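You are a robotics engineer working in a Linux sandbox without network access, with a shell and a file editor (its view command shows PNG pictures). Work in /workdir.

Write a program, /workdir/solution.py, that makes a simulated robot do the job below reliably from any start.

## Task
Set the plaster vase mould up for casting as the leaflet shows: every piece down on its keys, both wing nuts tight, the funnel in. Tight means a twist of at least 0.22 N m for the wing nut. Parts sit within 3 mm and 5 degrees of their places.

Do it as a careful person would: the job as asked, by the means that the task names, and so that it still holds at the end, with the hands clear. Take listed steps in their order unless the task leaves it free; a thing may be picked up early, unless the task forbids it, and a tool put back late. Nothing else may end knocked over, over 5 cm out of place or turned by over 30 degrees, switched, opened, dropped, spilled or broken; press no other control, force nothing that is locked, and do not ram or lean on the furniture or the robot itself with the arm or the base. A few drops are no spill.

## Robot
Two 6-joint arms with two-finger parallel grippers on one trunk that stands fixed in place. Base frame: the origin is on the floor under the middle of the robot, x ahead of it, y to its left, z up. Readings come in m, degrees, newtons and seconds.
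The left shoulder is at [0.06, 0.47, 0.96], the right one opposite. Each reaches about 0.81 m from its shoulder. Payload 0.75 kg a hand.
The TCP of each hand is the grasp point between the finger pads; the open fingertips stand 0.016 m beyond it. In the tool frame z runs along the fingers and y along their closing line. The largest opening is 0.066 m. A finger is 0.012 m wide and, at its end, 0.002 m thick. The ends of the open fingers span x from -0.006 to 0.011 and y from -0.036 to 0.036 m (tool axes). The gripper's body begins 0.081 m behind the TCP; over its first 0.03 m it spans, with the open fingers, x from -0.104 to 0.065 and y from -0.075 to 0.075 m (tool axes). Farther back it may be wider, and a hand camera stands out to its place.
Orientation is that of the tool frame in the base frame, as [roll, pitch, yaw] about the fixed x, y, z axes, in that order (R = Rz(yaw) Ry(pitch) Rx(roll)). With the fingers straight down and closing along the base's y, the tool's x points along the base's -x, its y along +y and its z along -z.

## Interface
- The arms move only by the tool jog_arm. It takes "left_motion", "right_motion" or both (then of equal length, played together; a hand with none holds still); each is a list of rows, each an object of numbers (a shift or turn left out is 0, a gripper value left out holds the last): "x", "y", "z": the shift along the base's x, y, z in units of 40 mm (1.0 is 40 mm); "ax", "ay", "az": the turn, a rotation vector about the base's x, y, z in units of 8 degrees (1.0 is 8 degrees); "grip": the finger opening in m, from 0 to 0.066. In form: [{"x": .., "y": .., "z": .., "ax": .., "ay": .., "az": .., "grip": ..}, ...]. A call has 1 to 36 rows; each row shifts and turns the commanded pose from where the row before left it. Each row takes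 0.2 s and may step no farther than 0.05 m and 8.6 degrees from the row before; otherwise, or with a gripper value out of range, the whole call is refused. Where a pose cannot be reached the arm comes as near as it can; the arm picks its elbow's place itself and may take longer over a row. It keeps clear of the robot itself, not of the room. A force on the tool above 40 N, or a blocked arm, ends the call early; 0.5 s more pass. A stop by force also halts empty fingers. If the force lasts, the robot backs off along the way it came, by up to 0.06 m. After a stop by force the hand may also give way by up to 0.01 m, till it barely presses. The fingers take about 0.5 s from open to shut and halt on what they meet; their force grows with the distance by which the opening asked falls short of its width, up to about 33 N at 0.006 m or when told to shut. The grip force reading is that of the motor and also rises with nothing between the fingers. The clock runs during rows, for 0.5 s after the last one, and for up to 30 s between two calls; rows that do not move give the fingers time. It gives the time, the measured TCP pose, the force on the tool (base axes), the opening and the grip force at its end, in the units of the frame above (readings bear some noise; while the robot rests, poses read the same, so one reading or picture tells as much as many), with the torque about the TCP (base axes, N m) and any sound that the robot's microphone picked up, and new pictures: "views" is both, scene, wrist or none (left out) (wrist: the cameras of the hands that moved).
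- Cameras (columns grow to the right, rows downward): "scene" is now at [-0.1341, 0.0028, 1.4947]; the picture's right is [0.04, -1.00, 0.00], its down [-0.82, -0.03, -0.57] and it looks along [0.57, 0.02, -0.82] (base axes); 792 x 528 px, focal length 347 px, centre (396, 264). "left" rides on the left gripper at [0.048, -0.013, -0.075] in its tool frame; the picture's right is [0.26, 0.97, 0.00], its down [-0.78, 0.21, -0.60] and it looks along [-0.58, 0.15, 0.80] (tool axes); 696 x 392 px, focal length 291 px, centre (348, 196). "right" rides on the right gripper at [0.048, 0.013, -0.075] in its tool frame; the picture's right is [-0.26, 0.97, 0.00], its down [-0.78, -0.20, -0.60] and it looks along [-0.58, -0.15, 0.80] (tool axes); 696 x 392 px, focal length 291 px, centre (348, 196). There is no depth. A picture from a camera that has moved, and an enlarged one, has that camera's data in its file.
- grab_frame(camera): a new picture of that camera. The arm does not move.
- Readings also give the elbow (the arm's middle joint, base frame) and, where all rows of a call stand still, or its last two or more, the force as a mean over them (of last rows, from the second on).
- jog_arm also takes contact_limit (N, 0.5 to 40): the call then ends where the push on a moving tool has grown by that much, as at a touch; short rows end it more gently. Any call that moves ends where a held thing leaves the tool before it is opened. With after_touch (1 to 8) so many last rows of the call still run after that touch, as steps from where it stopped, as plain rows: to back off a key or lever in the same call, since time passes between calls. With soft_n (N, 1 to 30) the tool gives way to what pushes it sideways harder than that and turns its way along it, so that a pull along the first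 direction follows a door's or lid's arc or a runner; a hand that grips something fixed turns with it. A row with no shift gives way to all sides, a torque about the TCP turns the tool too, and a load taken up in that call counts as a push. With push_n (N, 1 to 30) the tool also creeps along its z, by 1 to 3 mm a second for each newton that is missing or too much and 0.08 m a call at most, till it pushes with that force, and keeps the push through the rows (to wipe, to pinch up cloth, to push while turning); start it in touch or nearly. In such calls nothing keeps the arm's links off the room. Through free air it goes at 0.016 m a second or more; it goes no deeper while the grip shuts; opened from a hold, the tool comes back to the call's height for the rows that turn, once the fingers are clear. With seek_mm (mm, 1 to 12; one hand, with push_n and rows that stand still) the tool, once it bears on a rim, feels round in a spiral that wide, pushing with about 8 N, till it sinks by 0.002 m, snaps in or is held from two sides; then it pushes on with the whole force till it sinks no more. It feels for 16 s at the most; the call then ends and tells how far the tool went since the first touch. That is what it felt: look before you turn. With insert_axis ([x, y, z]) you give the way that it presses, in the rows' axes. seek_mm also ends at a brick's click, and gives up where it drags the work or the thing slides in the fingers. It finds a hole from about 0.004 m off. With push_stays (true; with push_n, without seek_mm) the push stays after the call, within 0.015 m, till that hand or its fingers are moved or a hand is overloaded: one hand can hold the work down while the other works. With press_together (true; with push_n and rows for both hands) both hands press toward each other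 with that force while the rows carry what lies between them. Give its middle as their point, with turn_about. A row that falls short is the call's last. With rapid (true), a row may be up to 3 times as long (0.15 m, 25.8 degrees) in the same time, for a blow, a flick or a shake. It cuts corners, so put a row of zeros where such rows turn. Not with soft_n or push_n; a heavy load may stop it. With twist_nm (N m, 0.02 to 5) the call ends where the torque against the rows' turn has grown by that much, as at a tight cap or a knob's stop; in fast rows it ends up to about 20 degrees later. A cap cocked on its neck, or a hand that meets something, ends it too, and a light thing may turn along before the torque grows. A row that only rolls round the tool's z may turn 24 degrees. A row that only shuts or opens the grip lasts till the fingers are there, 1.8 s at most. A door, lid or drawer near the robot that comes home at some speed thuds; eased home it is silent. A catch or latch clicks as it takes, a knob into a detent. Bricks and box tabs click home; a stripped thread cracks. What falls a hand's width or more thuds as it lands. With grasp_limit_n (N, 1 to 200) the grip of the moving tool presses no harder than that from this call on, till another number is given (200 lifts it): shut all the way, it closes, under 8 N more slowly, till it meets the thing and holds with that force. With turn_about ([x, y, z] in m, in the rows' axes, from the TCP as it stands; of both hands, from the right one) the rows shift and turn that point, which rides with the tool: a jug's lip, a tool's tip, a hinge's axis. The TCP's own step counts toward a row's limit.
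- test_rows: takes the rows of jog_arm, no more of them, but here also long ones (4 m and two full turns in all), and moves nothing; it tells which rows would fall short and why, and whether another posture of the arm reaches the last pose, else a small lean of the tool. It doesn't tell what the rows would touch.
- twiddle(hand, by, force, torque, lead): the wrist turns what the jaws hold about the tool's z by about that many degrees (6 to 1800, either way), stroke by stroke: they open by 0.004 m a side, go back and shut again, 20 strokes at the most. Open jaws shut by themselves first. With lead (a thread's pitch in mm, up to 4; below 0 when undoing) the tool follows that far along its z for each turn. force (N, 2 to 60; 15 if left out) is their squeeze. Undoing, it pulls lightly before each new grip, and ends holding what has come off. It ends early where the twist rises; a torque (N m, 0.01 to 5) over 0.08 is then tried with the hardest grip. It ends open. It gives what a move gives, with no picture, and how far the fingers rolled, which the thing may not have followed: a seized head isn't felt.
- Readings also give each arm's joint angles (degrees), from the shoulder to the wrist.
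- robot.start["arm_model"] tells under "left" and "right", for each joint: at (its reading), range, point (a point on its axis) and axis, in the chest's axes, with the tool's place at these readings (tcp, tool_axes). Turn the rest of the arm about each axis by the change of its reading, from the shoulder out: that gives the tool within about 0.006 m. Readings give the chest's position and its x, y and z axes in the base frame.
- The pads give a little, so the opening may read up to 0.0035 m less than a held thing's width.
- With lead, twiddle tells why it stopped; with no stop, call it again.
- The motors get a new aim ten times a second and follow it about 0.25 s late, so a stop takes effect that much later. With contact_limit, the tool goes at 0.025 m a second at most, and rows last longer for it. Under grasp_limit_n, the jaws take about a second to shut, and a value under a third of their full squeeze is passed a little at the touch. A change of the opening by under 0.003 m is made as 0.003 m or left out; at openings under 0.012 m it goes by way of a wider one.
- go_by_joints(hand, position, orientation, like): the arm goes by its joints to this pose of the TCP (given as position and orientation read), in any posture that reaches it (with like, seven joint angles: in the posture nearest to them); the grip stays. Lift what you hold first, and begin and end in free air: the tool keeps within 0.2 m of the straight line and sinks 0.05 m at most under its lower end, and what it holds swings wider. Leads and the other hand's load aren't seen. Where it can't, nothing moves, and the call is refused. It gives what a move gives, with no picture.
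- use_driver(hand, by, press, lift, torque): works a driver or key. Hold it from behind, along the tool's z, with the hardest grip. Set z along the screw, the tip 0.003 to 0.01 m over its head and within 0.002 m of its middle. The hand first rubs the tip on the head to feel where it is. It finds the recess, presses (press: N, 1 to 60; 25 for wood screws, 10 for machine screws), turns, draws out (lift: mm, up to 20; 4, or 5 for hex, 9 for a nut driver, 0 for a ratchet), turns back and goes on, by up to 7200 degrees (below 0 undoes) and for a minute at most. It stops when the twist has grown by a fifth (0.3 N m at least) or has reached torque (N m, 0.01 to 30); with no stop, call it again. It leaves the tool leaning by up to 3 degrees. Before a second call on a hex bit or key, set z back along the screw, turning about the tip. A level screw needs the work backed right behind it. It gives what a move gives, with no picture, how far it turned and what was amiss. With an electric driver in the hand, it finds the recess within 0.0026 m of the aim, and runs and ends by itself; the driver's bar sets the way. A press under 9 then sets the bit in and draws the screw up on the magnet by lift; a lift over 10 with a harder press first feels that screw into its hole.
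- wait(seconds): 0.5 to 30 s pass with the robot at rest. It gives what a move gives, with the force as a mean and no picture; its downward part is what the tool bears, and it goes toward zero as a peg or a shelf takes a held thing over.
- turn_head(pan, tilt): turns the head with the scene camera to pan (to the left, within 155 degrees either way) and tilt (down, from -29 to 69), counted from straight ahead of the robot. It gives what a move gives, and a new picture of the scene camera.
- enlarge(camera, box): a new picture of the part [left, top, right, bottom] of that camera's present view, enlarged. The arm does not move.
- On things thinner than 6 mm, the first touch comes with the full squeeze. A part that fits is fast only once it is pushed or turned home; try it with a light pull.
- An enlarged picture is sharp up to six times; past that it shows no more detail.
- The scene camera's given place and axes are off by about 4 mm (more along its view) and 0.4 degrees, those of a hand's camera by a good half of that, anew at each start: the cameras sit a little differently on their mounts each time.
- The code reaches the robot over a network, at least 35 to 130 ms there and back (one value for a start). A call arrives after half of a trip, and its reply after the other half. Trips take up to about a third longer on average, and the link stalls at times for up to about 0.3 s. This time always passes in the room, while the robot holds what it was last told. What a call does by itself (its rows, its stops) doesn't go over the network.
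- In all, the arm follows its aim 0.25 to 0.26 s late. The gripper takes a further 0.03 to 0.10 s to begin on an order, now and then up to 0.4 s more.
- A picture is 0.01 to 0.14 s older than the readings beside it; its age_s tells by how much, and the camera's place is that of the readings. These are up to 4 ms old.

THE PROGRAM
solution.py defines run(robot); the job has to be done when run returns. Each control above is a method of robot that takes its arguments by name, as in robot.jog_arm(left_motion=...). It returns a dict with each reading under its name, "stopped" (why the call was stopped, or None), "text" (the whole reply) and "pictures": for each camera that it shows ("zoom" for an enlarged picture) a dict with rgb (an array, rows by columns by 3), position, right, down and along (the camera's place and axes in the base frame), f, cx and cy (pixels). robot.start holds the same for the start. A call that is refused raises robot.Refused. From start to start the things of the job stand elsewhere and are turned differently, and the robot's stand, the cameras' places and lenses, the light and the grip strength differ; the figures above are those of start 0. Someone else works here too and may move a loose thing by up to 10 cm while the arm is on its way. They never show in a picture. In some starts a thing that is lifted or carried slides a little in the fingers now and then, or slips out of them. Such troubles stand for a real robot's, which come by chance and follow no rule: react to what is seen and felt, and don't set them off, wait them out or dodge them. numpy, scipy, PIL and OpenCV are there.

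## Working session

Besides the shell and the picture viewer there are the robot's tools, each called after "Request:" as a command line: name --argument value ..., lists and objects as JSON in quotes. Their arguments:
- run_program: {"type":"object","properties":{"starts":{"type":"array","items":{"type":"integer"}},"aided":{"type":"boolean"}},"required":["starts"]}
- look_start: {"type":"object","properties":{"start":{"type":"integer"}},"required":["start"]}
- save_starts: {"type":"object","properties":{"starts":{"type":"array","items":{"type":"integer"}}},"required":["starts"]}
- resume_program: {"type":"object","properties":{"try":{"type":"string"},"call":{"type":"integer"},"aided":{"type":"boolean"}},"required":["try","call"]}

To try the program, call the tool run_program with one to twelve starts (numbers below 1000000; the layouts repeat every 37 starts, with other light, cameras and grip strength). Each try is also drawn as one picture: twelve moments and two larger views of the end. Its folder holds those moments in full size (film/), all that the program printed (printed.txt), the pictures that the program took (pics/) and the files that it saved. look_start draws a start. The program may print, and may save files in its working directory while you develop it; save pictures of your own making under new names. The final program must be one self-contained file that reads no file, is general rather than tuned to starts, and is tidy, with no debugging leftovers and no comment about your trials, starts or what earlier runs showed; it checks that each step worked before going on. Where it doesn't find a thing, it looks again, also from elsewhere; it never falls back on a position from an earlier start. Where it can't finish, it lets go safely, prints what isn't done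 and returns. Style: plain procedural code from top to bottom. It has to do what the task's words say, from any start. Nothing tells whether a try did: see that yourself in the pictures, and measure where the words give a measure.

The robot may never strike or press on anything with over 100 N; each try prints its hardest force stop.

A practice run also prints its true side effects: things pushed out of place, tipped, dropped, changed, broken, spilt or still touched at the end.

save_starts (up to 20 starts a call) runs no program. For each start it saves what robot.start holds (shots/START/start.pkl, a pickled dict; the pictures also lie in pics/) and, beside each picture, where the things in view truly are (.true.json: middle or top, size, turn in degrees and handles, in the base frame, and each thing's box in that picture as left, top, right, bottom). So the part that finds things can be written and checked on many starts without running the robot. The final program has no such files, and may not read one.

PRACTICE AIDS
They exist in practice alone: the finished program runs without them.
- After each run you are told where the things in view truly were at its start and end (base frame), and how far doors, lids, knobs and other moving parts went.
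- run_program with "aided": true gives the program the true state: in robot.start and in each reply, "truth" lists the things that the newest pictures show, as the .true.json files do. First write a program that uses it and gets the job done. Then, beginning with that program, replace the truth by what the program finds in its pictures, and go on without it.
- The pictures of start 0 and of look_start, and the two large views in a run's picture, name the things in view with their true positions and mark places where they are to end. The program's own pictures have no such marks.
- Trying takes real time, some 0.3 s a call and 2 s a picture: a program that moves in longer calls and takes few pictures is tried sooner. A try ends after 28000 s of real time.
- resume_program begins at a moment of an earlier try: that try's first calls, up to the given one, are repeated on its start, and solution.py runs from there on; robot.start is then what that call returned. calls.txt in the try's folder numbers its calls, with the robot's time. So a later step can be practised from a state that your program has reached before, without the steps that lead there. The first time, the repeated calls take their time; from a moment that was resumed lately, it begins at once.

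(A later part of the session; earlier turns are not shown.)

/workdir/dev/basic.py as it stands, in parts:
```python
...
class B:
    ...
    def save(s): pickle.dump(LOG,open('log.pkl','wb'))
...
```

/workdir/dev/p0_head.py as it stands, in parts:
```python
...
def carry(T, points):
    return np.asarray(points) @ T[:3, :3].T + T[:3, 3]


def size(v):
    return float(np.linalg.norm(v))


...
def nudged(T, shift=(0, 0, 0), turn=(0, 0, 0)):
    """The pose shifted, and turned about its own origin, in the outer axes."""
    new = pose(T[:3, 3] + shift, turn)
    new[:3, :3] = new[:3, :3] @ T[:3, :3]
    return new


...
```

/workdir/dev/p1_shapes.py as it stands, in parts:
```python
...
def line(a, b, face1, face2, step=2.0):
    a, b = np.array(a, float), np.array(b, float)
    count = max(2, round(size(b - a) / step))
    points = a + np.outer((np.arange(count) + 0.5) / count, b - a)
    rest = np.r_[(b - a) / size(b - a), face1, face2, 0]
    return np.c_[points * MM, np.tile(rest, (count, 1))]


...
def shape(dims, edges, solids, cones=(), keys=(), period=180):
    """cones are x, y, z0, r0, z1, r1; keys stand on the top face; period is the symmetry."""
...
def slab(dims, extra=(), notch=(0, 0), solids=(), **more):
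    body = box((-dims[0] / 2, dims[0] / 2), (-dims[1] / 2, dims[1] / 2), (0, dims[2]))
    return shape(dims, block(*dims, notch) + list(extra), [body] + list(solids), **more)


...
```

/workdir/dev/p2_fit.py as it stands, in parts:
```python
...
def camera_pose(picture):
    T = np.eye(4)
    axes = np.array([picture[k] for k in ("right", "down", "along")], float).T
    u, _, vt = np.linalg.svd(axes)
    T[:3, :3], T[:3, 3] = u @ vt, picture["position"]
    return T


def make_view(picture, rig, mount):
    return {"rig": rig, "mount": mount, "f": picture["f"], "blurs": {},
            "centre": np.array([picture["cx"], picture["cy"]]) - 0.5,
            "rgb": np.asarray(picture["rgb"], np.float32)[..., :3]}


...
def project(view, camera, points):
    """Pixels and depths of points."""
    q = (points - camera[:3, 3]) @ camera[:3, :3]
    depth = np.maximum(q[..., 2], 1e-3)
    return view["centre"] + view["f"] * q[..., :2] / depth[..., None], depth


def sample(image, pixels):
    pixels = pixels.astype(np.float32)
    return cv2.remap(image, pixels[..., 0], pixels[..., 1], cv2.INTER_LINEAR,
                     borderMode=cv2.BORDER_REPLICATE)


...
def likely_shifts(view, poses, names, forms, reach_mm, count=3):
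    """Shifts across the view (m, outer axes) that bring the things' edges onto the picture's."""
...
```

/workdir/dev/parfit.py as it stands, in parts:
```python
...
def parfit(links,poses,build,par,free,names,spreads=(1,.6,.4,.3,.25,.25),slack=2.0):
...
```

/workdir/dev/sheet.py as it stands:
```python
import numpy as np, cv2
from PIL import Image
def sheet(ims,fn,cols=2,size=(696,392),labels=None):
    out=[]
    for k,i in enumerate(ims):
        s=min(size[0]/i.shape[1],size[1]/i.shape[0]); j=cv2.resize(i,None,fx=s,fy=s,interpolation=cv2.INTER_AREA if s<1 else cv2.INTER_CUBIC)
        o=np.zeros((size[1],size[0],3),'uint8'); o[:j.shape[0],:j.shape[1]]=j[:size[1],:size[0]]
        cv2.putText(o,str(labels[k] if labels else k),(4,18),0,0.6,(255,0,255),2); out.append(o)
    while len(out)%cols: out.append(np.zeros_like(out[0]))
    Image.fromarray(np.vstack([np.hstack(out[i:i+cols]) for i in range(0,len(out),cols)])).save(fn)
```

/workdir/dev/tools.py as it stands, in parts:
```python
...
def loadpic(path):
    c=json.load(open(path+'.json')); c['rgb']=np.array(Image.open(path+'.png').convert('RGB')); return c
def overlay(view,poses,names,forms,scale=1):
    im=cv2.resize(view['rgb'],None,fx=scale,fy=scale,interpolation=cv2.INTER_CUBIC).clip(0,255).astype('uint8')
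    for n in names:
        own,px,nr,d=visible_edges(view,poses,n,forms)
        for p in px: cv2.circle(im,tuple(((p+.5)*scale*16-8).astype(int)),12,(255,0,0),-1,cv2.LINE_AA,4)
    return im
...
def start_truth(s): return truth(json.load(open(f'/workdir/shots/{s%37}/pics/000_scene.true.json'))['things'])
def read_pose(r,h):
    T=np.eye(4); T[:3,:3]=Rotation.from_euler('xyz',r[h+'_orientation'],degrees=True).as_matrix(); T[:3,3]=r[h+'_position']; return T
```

View /tmp/a.png

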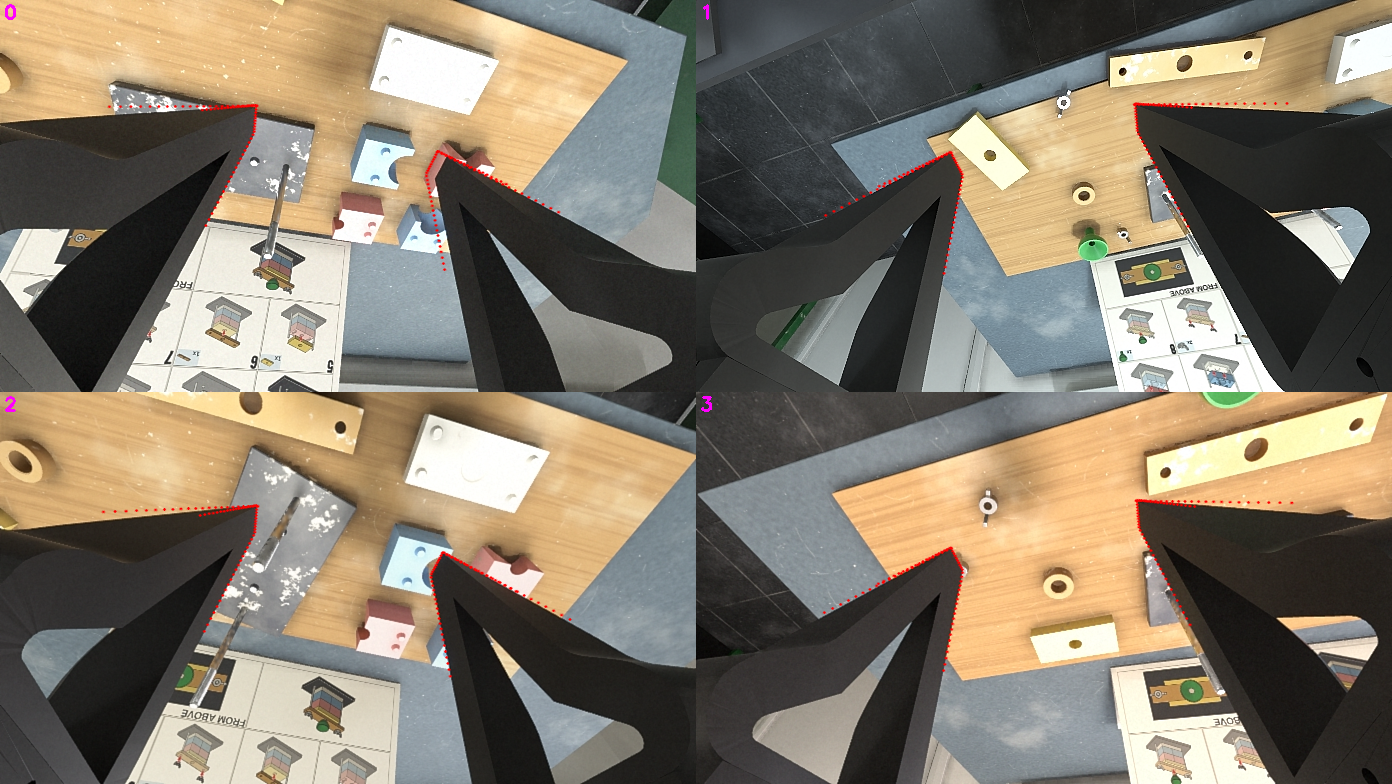

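```bash
cd /workdir; cat > /tmp/t3.py <<'E'
exec(open('/workdir/dev/tools.py').read())
Ms={'left':[],'right':[]}; ims={'left':[],'right':[]}
for s in range(12):
    st=pickle.load(open(f'/workdir/shots/{s}/start.pkl','rb'))
    for h in Ms:
        pic=st['pictures'][h]; Ms[h].append(inv(read_pose(st,h))@camera_pose(pic)); ims[h].append(pic['rgb'])
for h in Ms: print(h,np.mean(Ms[h],0),np.std(Ms[h],0).max())
M=np.mean(Ms['right'],0)
def ray(u,v): return M[:3,:3]@[(u-348)/290.9,(v-196)/290.9,1]
def ony(u,v,y): d=ray(u,v); return (M[:3,3]+d*(y*MM-M[1,3])/d[1])/MM
for u,v in[(441,105),(441,130),(597,392),(545,150),(466,146),(597,371),(550,205)]: print(u,v,ony(u,v,33))
for u,v in[(257,153),(265,175),(222,392),(243,197),(205,392)]: print(u,v,ony(u,v,-33))
a=ims['right'][4].astype(float); a=(255*(a/255)**.5).astype('uint8')
b=ims['right'][2].astype(float); b=(255*(b/255)**.5).astype('uint8')
sheet([a,b[80:230,200:500]],'/tmp/a.png',1,(1392,784))
E
python3 /tmp/t3.py
```

```text
left [[ 0.2561 -0.7757 -0.5768  0.0475]
 [ 0.9666  0.2054  0.153  -0.0124]
 [-0.0002 -0.5968  0.8024 -0.0753]
 [ 0.      0.      0.      1.    ]] 0.001083580485007026
right [[-0.2555 -0.7761 -0.5766  0.0479]
 [ 0.9668 -0.2052 -0.1523  0.0127]
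 [-0.0002 -0.5963  0.8027 -0.0749]
 [ 0.      0.      0.      1.    ]] 0.0011623008679491145
441 105 [ 9.8146 33.     15.767 ]
441 130 [-0.1311 33.     18.5245]
597 392 [ -1.828   33.     -59.7863]
545 150 [ 24.1567  33.     -40.9372]
466 146 [ 7.6417 33.     -8.2687]
597 371 [  1.5636  33.     -58.6117]
550 205 [ 17.1587  33.     -43.9226]
257 153 [  6.732  -33.      21.1258]
265 175 [ -1.6439 -33.      18.7058]
222 392 [-15.8671 -33.     -49.0455]
243 197 [  3.5174 -33.      -1.9341]
205 392 [-10.2704 -33.     -50.9529]
```

View /tmp/a.png

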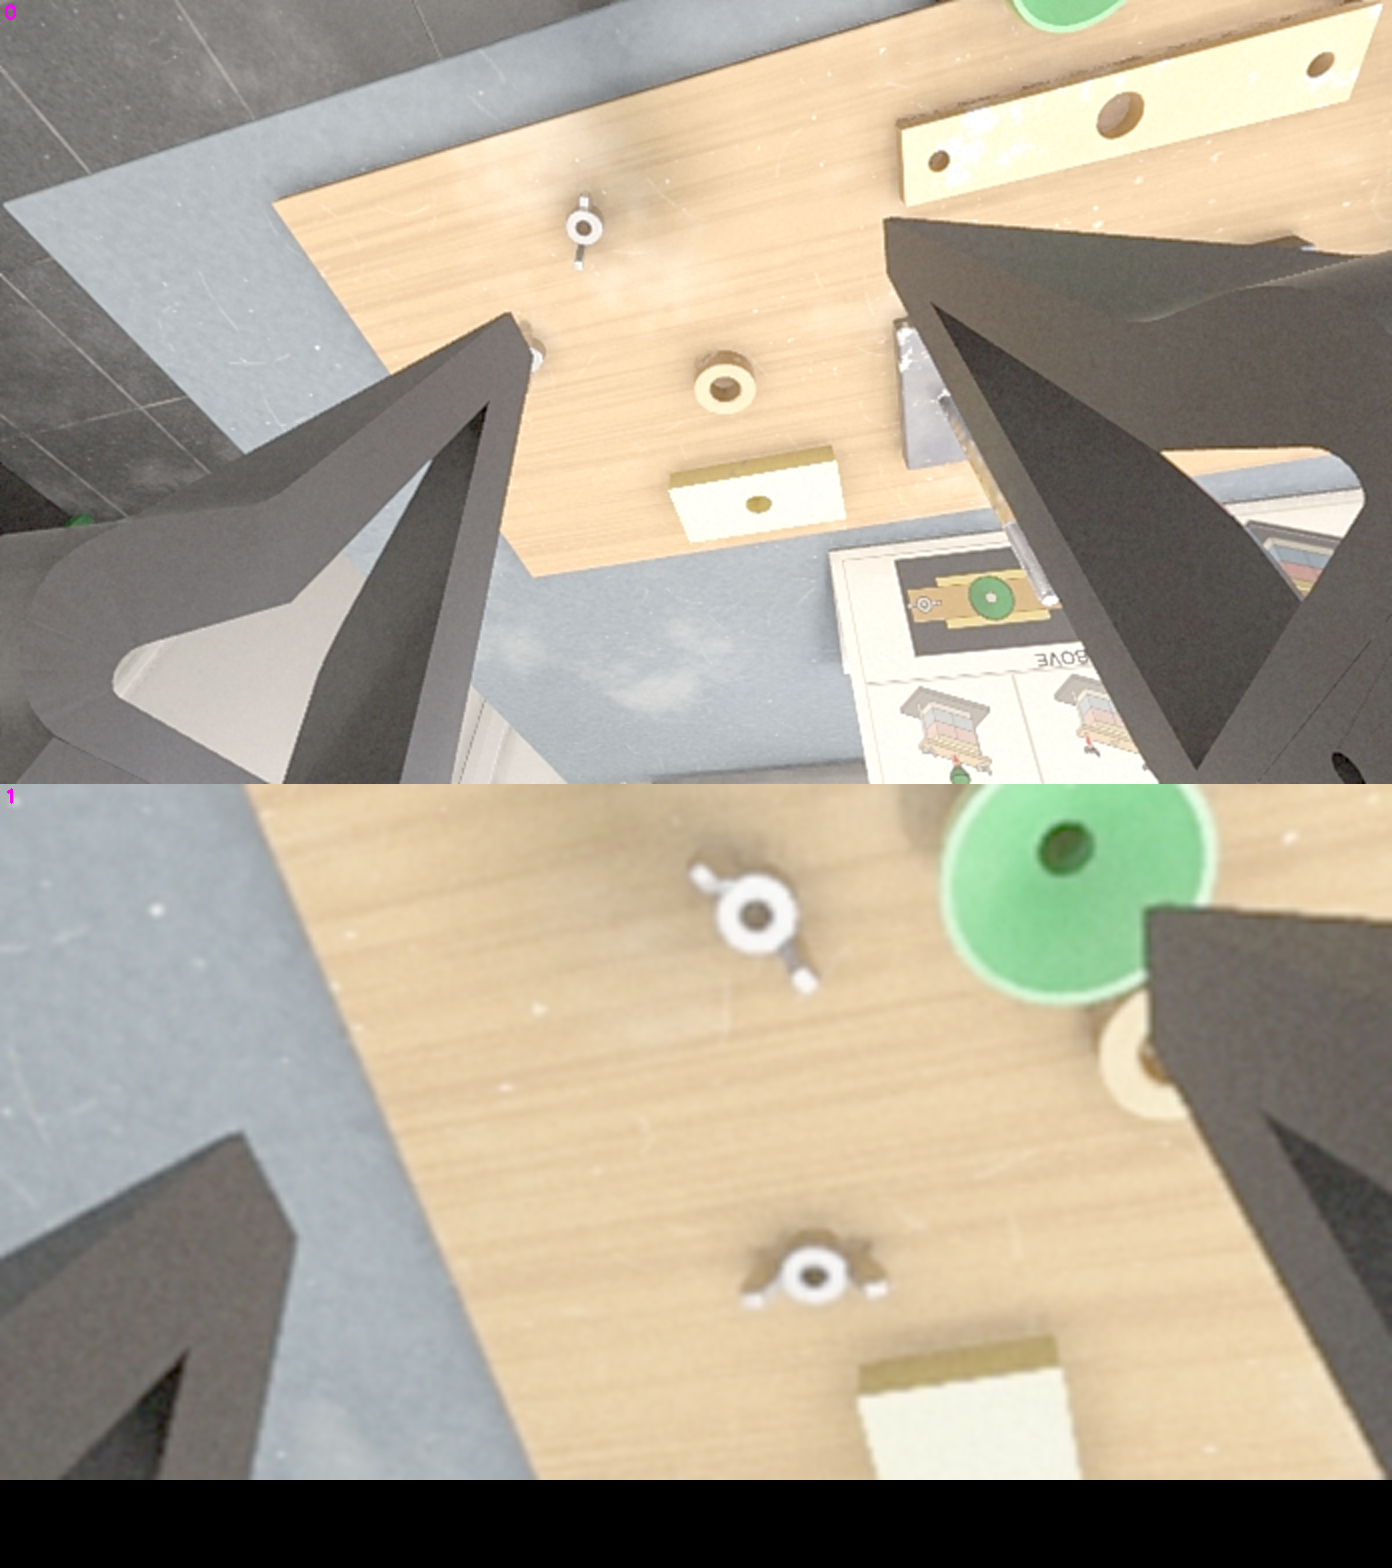

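```bash
cd /workdir; cat > /tmp/t3.py <<'E'
exec(open('/workdir/dev/tools.py').read()); exec(open('/workdir/dev/parfit.py').read())
st=pickle.load(open(f'/workdir/shots/4/start.pkl','rb'))
M=inv(read_pose(st,'right'))@camera_pose(st['pictures']['right'])
def ray(u,v): return M[:3,:3]@[(u/2-348)/290.9,(v/2-196)/290.9,1]
def tri(l1,l2,zs):
    n1=np.cross(ray(*l1[0]),ray(*l1[1])); n2=np.cross(ray(*l2[0]),ray(*l2[1])); m=np.array([1,-1,1])
    return [(np.linalg.solve([n1,n2*m,Z],[n1@M[:3,3],n2@M[:3,3],z*MM])/MM).round(1) for z in zs]
print('far',tri([(888,272),(1160,783)],[(533,360),(452,783)],[16,-22,-45]))
print('outer',tri([(884,218),(1250,242)],[(510,313),(230,462)],[16,-22,-45]))
print('near',tri([(890,224),(1125,320)],[(505,322),(283,494)],[16,-22,-45]))
def finger(p,s):
    z0,z1=p['zt'],-22
    c=lambda xk,yk,z:np.array([p[xk],s*p[yk],z])
    a0,a1,b0=c('x0','y0',z0),c('x1','y0',z0),c('X0','y1',z1)
    o0,o1=c('x2','t0',z0),c('X2','t1',z1)
    return [line(a0,a1,-s*Y,Z,.5),line(a0,b0,-s*Y,-X),line(o0,o1,s*Y,X)]
def build(p): return {'g':shape((1,1,1),finger(p,1)+finger(p,-1),[])}
f=tri([(888,272),(1160,783)],[(533,360),(452,783)],[16,-22]); o=tri([(884,218),(1250,242)],[(510,313),(230,462)],[16,-22])
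par=dict(zt=16,x0=f[0][0],x1=o[0][0],x2=o[0][0],X0=f[1][0],X2=o[1][0],y0=f[0][1],y1=f[1][1],t0=o[0][1],t1=o[1][1])
poses={'g':np.eye(4)}; links=[]; free={}
for s in range(12):
    st=pickle.load(open(f'/workdir/shots/{s}/start.pkl','rb'))
    for h in('left','right'):
        pic=st['pictures'][h]; M=inv(read_pose(st,h))@camera_pose(pic); k=f'{h}{s}'
        poses[k]=M; free[k]=(M,[2,2,2,.2,.2,.2]); links.append((make_view(pic,k,np.eye(4)),'g'))
for v,_ in links:
    sh=likely_shifts(v,poses,['g'],build(par),5,1); poses[v['rig']]=nudged(poses[v['rig']],-sh[0])
parfit(links,poses,build,par,free,list(par),spreads=(2,2,1.5,1,1,.6,.6,.4,.3,.25,.25),slack=5)
D=np.array([np.r_[gap(poses[k],free[k][0])[0]*1000,gap(poses[k],free[k][0])[1]] for k in free]); print(D.mean(0),D.std(0)); print(D[:6])
sheet([overlay(links[i][0],poses,['g'],build(par)) for i in(0,1,6,9)],'/tmp/a.png')
E
python3 /tmp/t3.py
```

```text
far [array([-3.4, 33.3, 16. ]), array([-16.9,  37. , -22. ]), array([-25.1,  39.3, -45. ])]
outer [array([ 6.4, 38. , 16. ]), array([ 15.2,  52.8, -22. ]), array([ 20.5,  61.7, -45. ])]
near [array([ 6.1, 34.7, 16. ]), array([ 14.2,  38.2, -22. ]), array([ 19. ,  40.4, -45. ])]
rms mm 0.046 zt=14.95(2.03) x0=-0.63(1.13) x1=6.40(5.00) x2=8.66(0.95) X0=-13.93(1.80) X2=16.40(0.63) y0=32.41(0.72) y1=36.07(0.91) t0=35.78(1.06) t1=50.87(1.75)
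[-0.0614 -0.6754  0.0183  0.0202 -0.0004 -0.0228] [1.4405 1.5701 1.8214 0.0683 0.0583 0.1052]
[[-1.0713 -0.8299  1.8633  0.0936  0.0171 -0.0935]
 [ 0.493  -0.1373 -2.9421 -0.1373  0.0024  0.2313]
 [-0.6241 -1.3991 -0.337  -0.0455 -0.0347  0.0129]
 [-1.8117 -1.7211 -1.3993  0.0824  0.0343 -0.0102]
 [ 0.3779 -1.3976 -2.6764 -0.0291 -0.1012  0.0147]
 [-0.3215 -2.1012  1.8521  0.0562 -0.0721 -0.1023]]
```

```bash
cd /workdir; cat > /tmp/t4.py <<'E'
exec(open('/workdir/dev/tools.py').read()); exec(open('/workdir/dev/parfit.py').read())
L=pickle.load(open('runs/005_start0/log.pkl','rb')); P=[l[2] for l in L if l[0]=='pic']
T=start_truth(0)
def hub(p): return {'nut':shape((40,18,20),[arc(0,0,p['h'],p['rt'],step=.7),arc(0,0,p['h'],p['ri'],wall=-1,step=.7),arc(0,0,0,9,face=-1,step=.7)],[],cones=[(0,0,.5,9,p['h']-.5,9)])}
def fun(p): return {'fun':shape((50,50,52),[arc(0,0,52,25,step=1),arc(0,0,52,p['ri'],wall=-1,slope=.5,step=1),arc(0,0,0,p['r0'],face=-1,step=1)],[],cones=[(0,0,1,p['r0'],18,p['r1']),(0,0,24,p['r2'],40,p['r3']),(0,0,44,p['r4'],52,25)])}
out=[]
for nm,tk,build,par,idx in(('nut','nut2',hub,dict(h=11,rt=8.4,ri=4.3),range(0,9)),('fun','funnel',fun,dict(ri=23,r0=7,r1=7.5,r2=13,r3=23.5,r4=25),range(9,12))):
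    poses={nm:T[tk]}; links=[]; free={}
    for i in idx:
        k=f'c{i}'; C=camera_pose(P[i]); poses[k]=C; v=make_view(P[i],k,np.eye(4)); best=None
        for sh in likely_shifts(v,poses,[nm],build(par),25):
            q=dict(poses); q[k]=nudged(C,-sh); s=fit([(v,nm)],q,build(par),{k:(C,[8,8,8,3,3,3])},(1,.7,.5,.3))[0]
            if best is None or s[0]>best[0]: best=(s[0],q[k])
        poses[k]=best[1]; print(i,round(best[0],2),gap(poses[k],C)); free[k]=(C,[8,8,8,3,3,3]); links.append((v,nm))
    parfit(links,poses,build,par,free,list(par))
    for v,_ in (links[6:7] if nm=='nut' else links[:1]):
        s=20 if nm=='nut' else 10; W,H=(50,30) if nm=='nut' else (70,60)
        a,b=np.meshgrid((np.arange(W*s)+.5)/s-W/2,H-4-(np.arange(H*s)+.5)/s)
        eye=carry(inv(poses[nm]),poses[v['rig']][:3,3])
        if nm=='nut': Q=np.stack([a,0*a+2*np.sign(eye[1]),b],-1)*MM
        else: d=np.cross(Z,eye); d/=size(d); Q=(a[...,None]*d+b[...,None]*Z)*MM
        im=sample(v['rgb'],project(v,poses[v['rig']],carry(poses[nm],Q))[0]).astype('uint8')
        for x in range(-30,31,5):
            for z in range(0,56,5): cv2.circle(im,(int((x+W/2)*s),int((H-4-z)*s)),2,(255,0,0) if x%10 or z%10 else (0,0,255),-1)
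        out.append(im)
    pickle.dump(poses,open(f'/tmp/poses_{nm}.pkl','wb'))
Image.fromarray(np.hstack(out)).save('/tmp/a.png')
E
python3 /tmp/t4.py
```

```text
0 0.92 (array([-0.0022, -0.0057,  0.0044]), array([ 2.6469,  0.1965, -0.3125]))
1 0.94 (array([ 0.0022, -0.0046,  0.0052]), array([ 2.3491,  1.9963, -0.196 ]))
2 0.95 (array([ 0.0042, -0.0016,  0.0055]), array([ 0.7995,  2.745 , -0.3303]))
3 0.97 (array([0.0039, 0.0011, 0.0051]), array([-0.391 ,  2.3285, -0.2706]))
4 0.96 (array([0.0029, 0.0043, 0.0042]), array([-1.6069,  1.721 , -0.3664]))
5 0.94 (array([-0.0032,  0.0058,  0.0035]), array([-1.7378, -0.8808, -0.1197]))
6 0.99 (array([ 0.0036, -0.0041,  0.0096]), array([-0.0198,  1.7275, -2.9985]))
7 0.99 (array([ 0.0033, -0.0044,  0.0097]), array([ 0.0859,  1.8402, -3.0503]))
8 0.88 (array([ 0.0009, -0.003 ,  0.0065]), array([-0.598 ,  1.9647, -1.215 ]))
rms mm 0.087 h=10.81(0.09) rt=8.59(0.04) ri=4.39(0.03)
9 0.95 (array([ 0.0031, -0.0043,  0.003 ]), array([ 2.0548,  0.9416, -2.6066]))
10 0.95 (array([ 0.0038, -0.0036,  0.0021]), array([ 1.9468,  0.7901, -3.1112]))
11 0.95 (array([ 0.0041, -0.0031,  0.0025]), array([ 2.1749,  0.9759, -2.3289]))
rms mm 0.067 ri=22.96(0.04) r0=7.60(0.09) r1=9.06(0.10) r2=13.50(0.12) r3=23.77(0.12) r4=24.96(0.14)
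```

View /tmp/a.png

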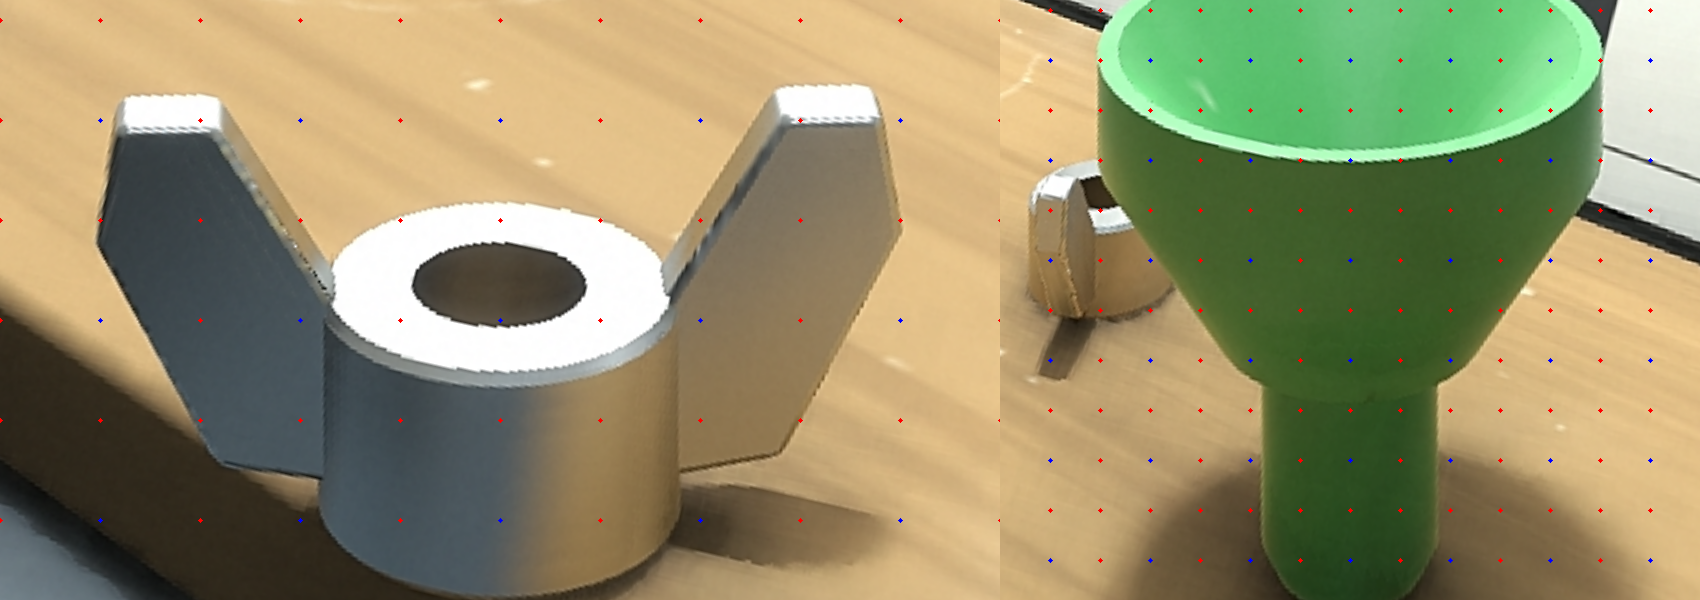

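```bash
cd /workdir; cat > /tmp/t5.py <<'E'
exec(open('/workdir/dev/tools.py').read()); exec(open('/workdir/dev/parfit.py').read())
L=pickle.load(open('runs/005_start0/log.pkl','rb')); P=[l[2] for l in L if l[0]=='pic']
poses=pickle.load(open('/tmp/poses0.pkl','rb')); T=start_truth(0)
def build(p):
    global KEY_ROOT,KEY_TIP,KEY_HEIGHT,HALF_H
    KEY_ROOT,KEY_TIP,KEY_HEIGHT,HALF_H=p['kr'],p['kt'],p['kh'],p['hh']
    S={"base": slab((200,110,p['bh']),[arc(s*p['rx'],0,p['rtop'],p['rtip'],slope=1,step=1) for s in(-1,1)],
          cones=[(s*p['rx'],0,a,r,b,r) for s in(-1,1) for a,b,r in((14,110,p['rr']),(120,144,p['rt']))],keys=[(-p['bk'],0),(p['bk'],0)]),
     "foot":slab((p['fl'],p['fw'],p['fh']),keys=itertools.product((-p['fx'],p['fx']),(-p['fy'],p['fy']))),
     "blue":slab((p['hl'],56,HALF_H),[arc(-28,0,HALF_H,p['bn'],wall=-1,span=180)],(p['bn0'],p['bn']),keys=[(p['bx'],-p['by']),(p['bx'],p['by'])]),
     "pink":slab((p['hl'],56,HALF_H),[arc(-28,0,HALF_H,p['pn'],wall=-1,span=180)],(20,p['pn']),keys=[(p['px'],-p['py']),(p['px'],p['py'])]),
     "top":slab((112,56,p['th']),[arc(0,0,p['th'],p['tr'],wall=-1)]),
     "bar":slab((184,36,p['ah']),[arc(x,0,p['ah'],r,wall=-1,step=1) for x,r in((-p['ax'],p['ar']),(0,p['ac']),(p['ax'],p['ar']))])}
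    return {n:S[n.rstrip('12')] for n in names}
names=['base','foot','blue1','blue2','pink1','pink2','top','bar']
par=dict(kr=5.5,kt=3.3,kh=6,hh=36,bh=12,rx=76,rtop=148,rtip=3,rr=3.6,rt=4,bk=40,fl=112,fw=56,fh=18,fx=45,fy=17,hl=56,bn=20,bn0=12,bx=2,by=18,pn=9,px=17.5,py=9.5,th=16,tr=9,ah=12,ax=76,ar=5,ac=9)
F=build(par)
pics=[loadpic(f'/workdir/runs/001_start0/pics/{n}_zoom') for n in('007','008','009')]
links=[(make_view(p,'scene',np.eye(4)),n) for p in pics for n in names]
free={'scene':(poses['scene'],[4,4,6,.4,.4,.4])}
for n in names: free[n]=(poses[n],[1,1,.05,.02,.02,1])
tg={12:['top'],13:['top'],14:['foot'],15:['foot'],16:['blue1'],17:['blue1'],18:['blue1'],19:['pink2'],20:['pink2'],21:['pink2'],22:['bar'],23:['bar'],24:['base'],26:['base'],28:['base']}
ims=[]
for i,ns in tg.items():
    k=f'c{i}'; C=camera_pose(P[i]); poses[k]=C; v=make_view(P[i],k,np.eye(4)); best=None
    if i>=24: ns=['base','blue1','pink1','pink2','blue2']
    for sh in likely_shifts(v,poses,ns,F,25):
        q=dict(poses); q[k]=nudged(C,-sh); s=fit([(v,n) for n in ns],q,F,{k:(C,[8,8,8,3,3,3])},(3,2,1.5,1,.7,.5,.3)); s=sum(a*b for a,b in s)/sum(b for a,b in s)
        if best is None or s>best[0]: best=(s,q[k])
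    poses[k]=best[1]; print(i,round(best[0],2),gap(poses[k],C)); free[k]=(C,[8,8,8,3,3,3]); links+=[(v,n) for n in names]
    if i>=24: links.append((make_view(P[i+1],k,np.eye(4)),'base'))
parfit(links,poses,build,par,free,list(par),spreads=(1,.6,.4,.3,.25,.25))
pickle.dump(poses,open('/tmp/poses1.pkl','wb'))
F=build(par)
sheet([overlay(make_view(P[i],f'c{j}',np.eye(4)),poses,names,F) for i,j in((14,14),(22,22),(25,24),(27,26))],'/tmp/a.png')
E
python3 /tmp/t5.py
```

```text
12 0.57 (array([-0.0025,  0.0001,  0.004 ]), array([ 1.2182,  0.7297, -4.8876]))
13 0.91 (array([-0.0037, -0.0028,  0.0027]), array([ 1.0429,  0.2728, -4.7681]))
14 0.93 (array([ 0.0003, -0.0044,  0.0012]), array([ 2.987 , -1.2705, -1.7035]))
15 0.74 (array([ 0.0005, -0.0039, -0.0005]), array([ 2.7509, -1.0469, -1.7324]))
16 0.87 (array([ 0.0003, -0.0058,  0.0015]), array([ 3.4726, -1.1925, -0.9525]))
17 0.86 (array([ 0.    , -0.0046, -0.0019]), array([ 2.9336, -1.3506, -1.1677]))
18 0.89 (array([-0.0004, -0.0045, -0.0039]), array([ 2.6893, -1.7239, -0.8738]))
19 0.92 (array([-0.0003, -0.0045,  0.0015]), array([ 3.3759, -0.6767, -0.967 ]))
20 0.92 (array([-0.0008, -0.003 , -0.0015]), array([ 2.6551, -0.9517, -1.3467]))
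21 0.94 (array([ 0.0008, -0.0041, -0.0026]), array([ 2.7038, -0.8883, -0.8902]))
22 0.99 (array([-0.0046, -0.0059, -0.0004]), array([ 2.0648, -3.6433, -0.9   ]))
23 0.96 (array([-0.0035, -0.0064, -0.001 ]), array([ 2.2949, -3.1255, -0.9578]))
24 0.9 (array([-0.0002, -0.0068, -0.001 ]), array([ 3.4197, -1.857 ,  0.5892]))
26 0.76 (array([-0.    , -0.0053, -0.0016]), array([ 2.7176, -2.082 ,  0.2984]))
28 0.78 (array([ 0.0023, -0.0074, -0.0041]), array([ 2.861 , -2.0868,  0.8698]))
rms mm 0.226 kr=5.37(0.02) kt=3.57(0.03) kh=5.82(0.06) hh=35.63(0.06) bh=13.10(0.07) rx=76.43(0.03) rtop=147.97(0.12) rtip=3.05(0.04) rr=3.72(0.02) rt=3.91(0.03) bk=40.23(0.06) fl=112.28(0.10) fw=56.25(0.06) fh=17.11(0.10) fx=45.28(0.06) fy=17.13(0.05) hl=55.84(0.04) bn=19.81(0.04) bn0=12.00(2.00) bx=2.89(0.05) by=18.09(0.04) pn=9.40(0.05) px=16.97(0.05) py=9.56(0.04) th=16.25(0.11) tr=9.30(0.12) ah=11.04(0.09) ax=76.26(0.08) ar=4.84(0.05) ac=9.58(0.05)
```

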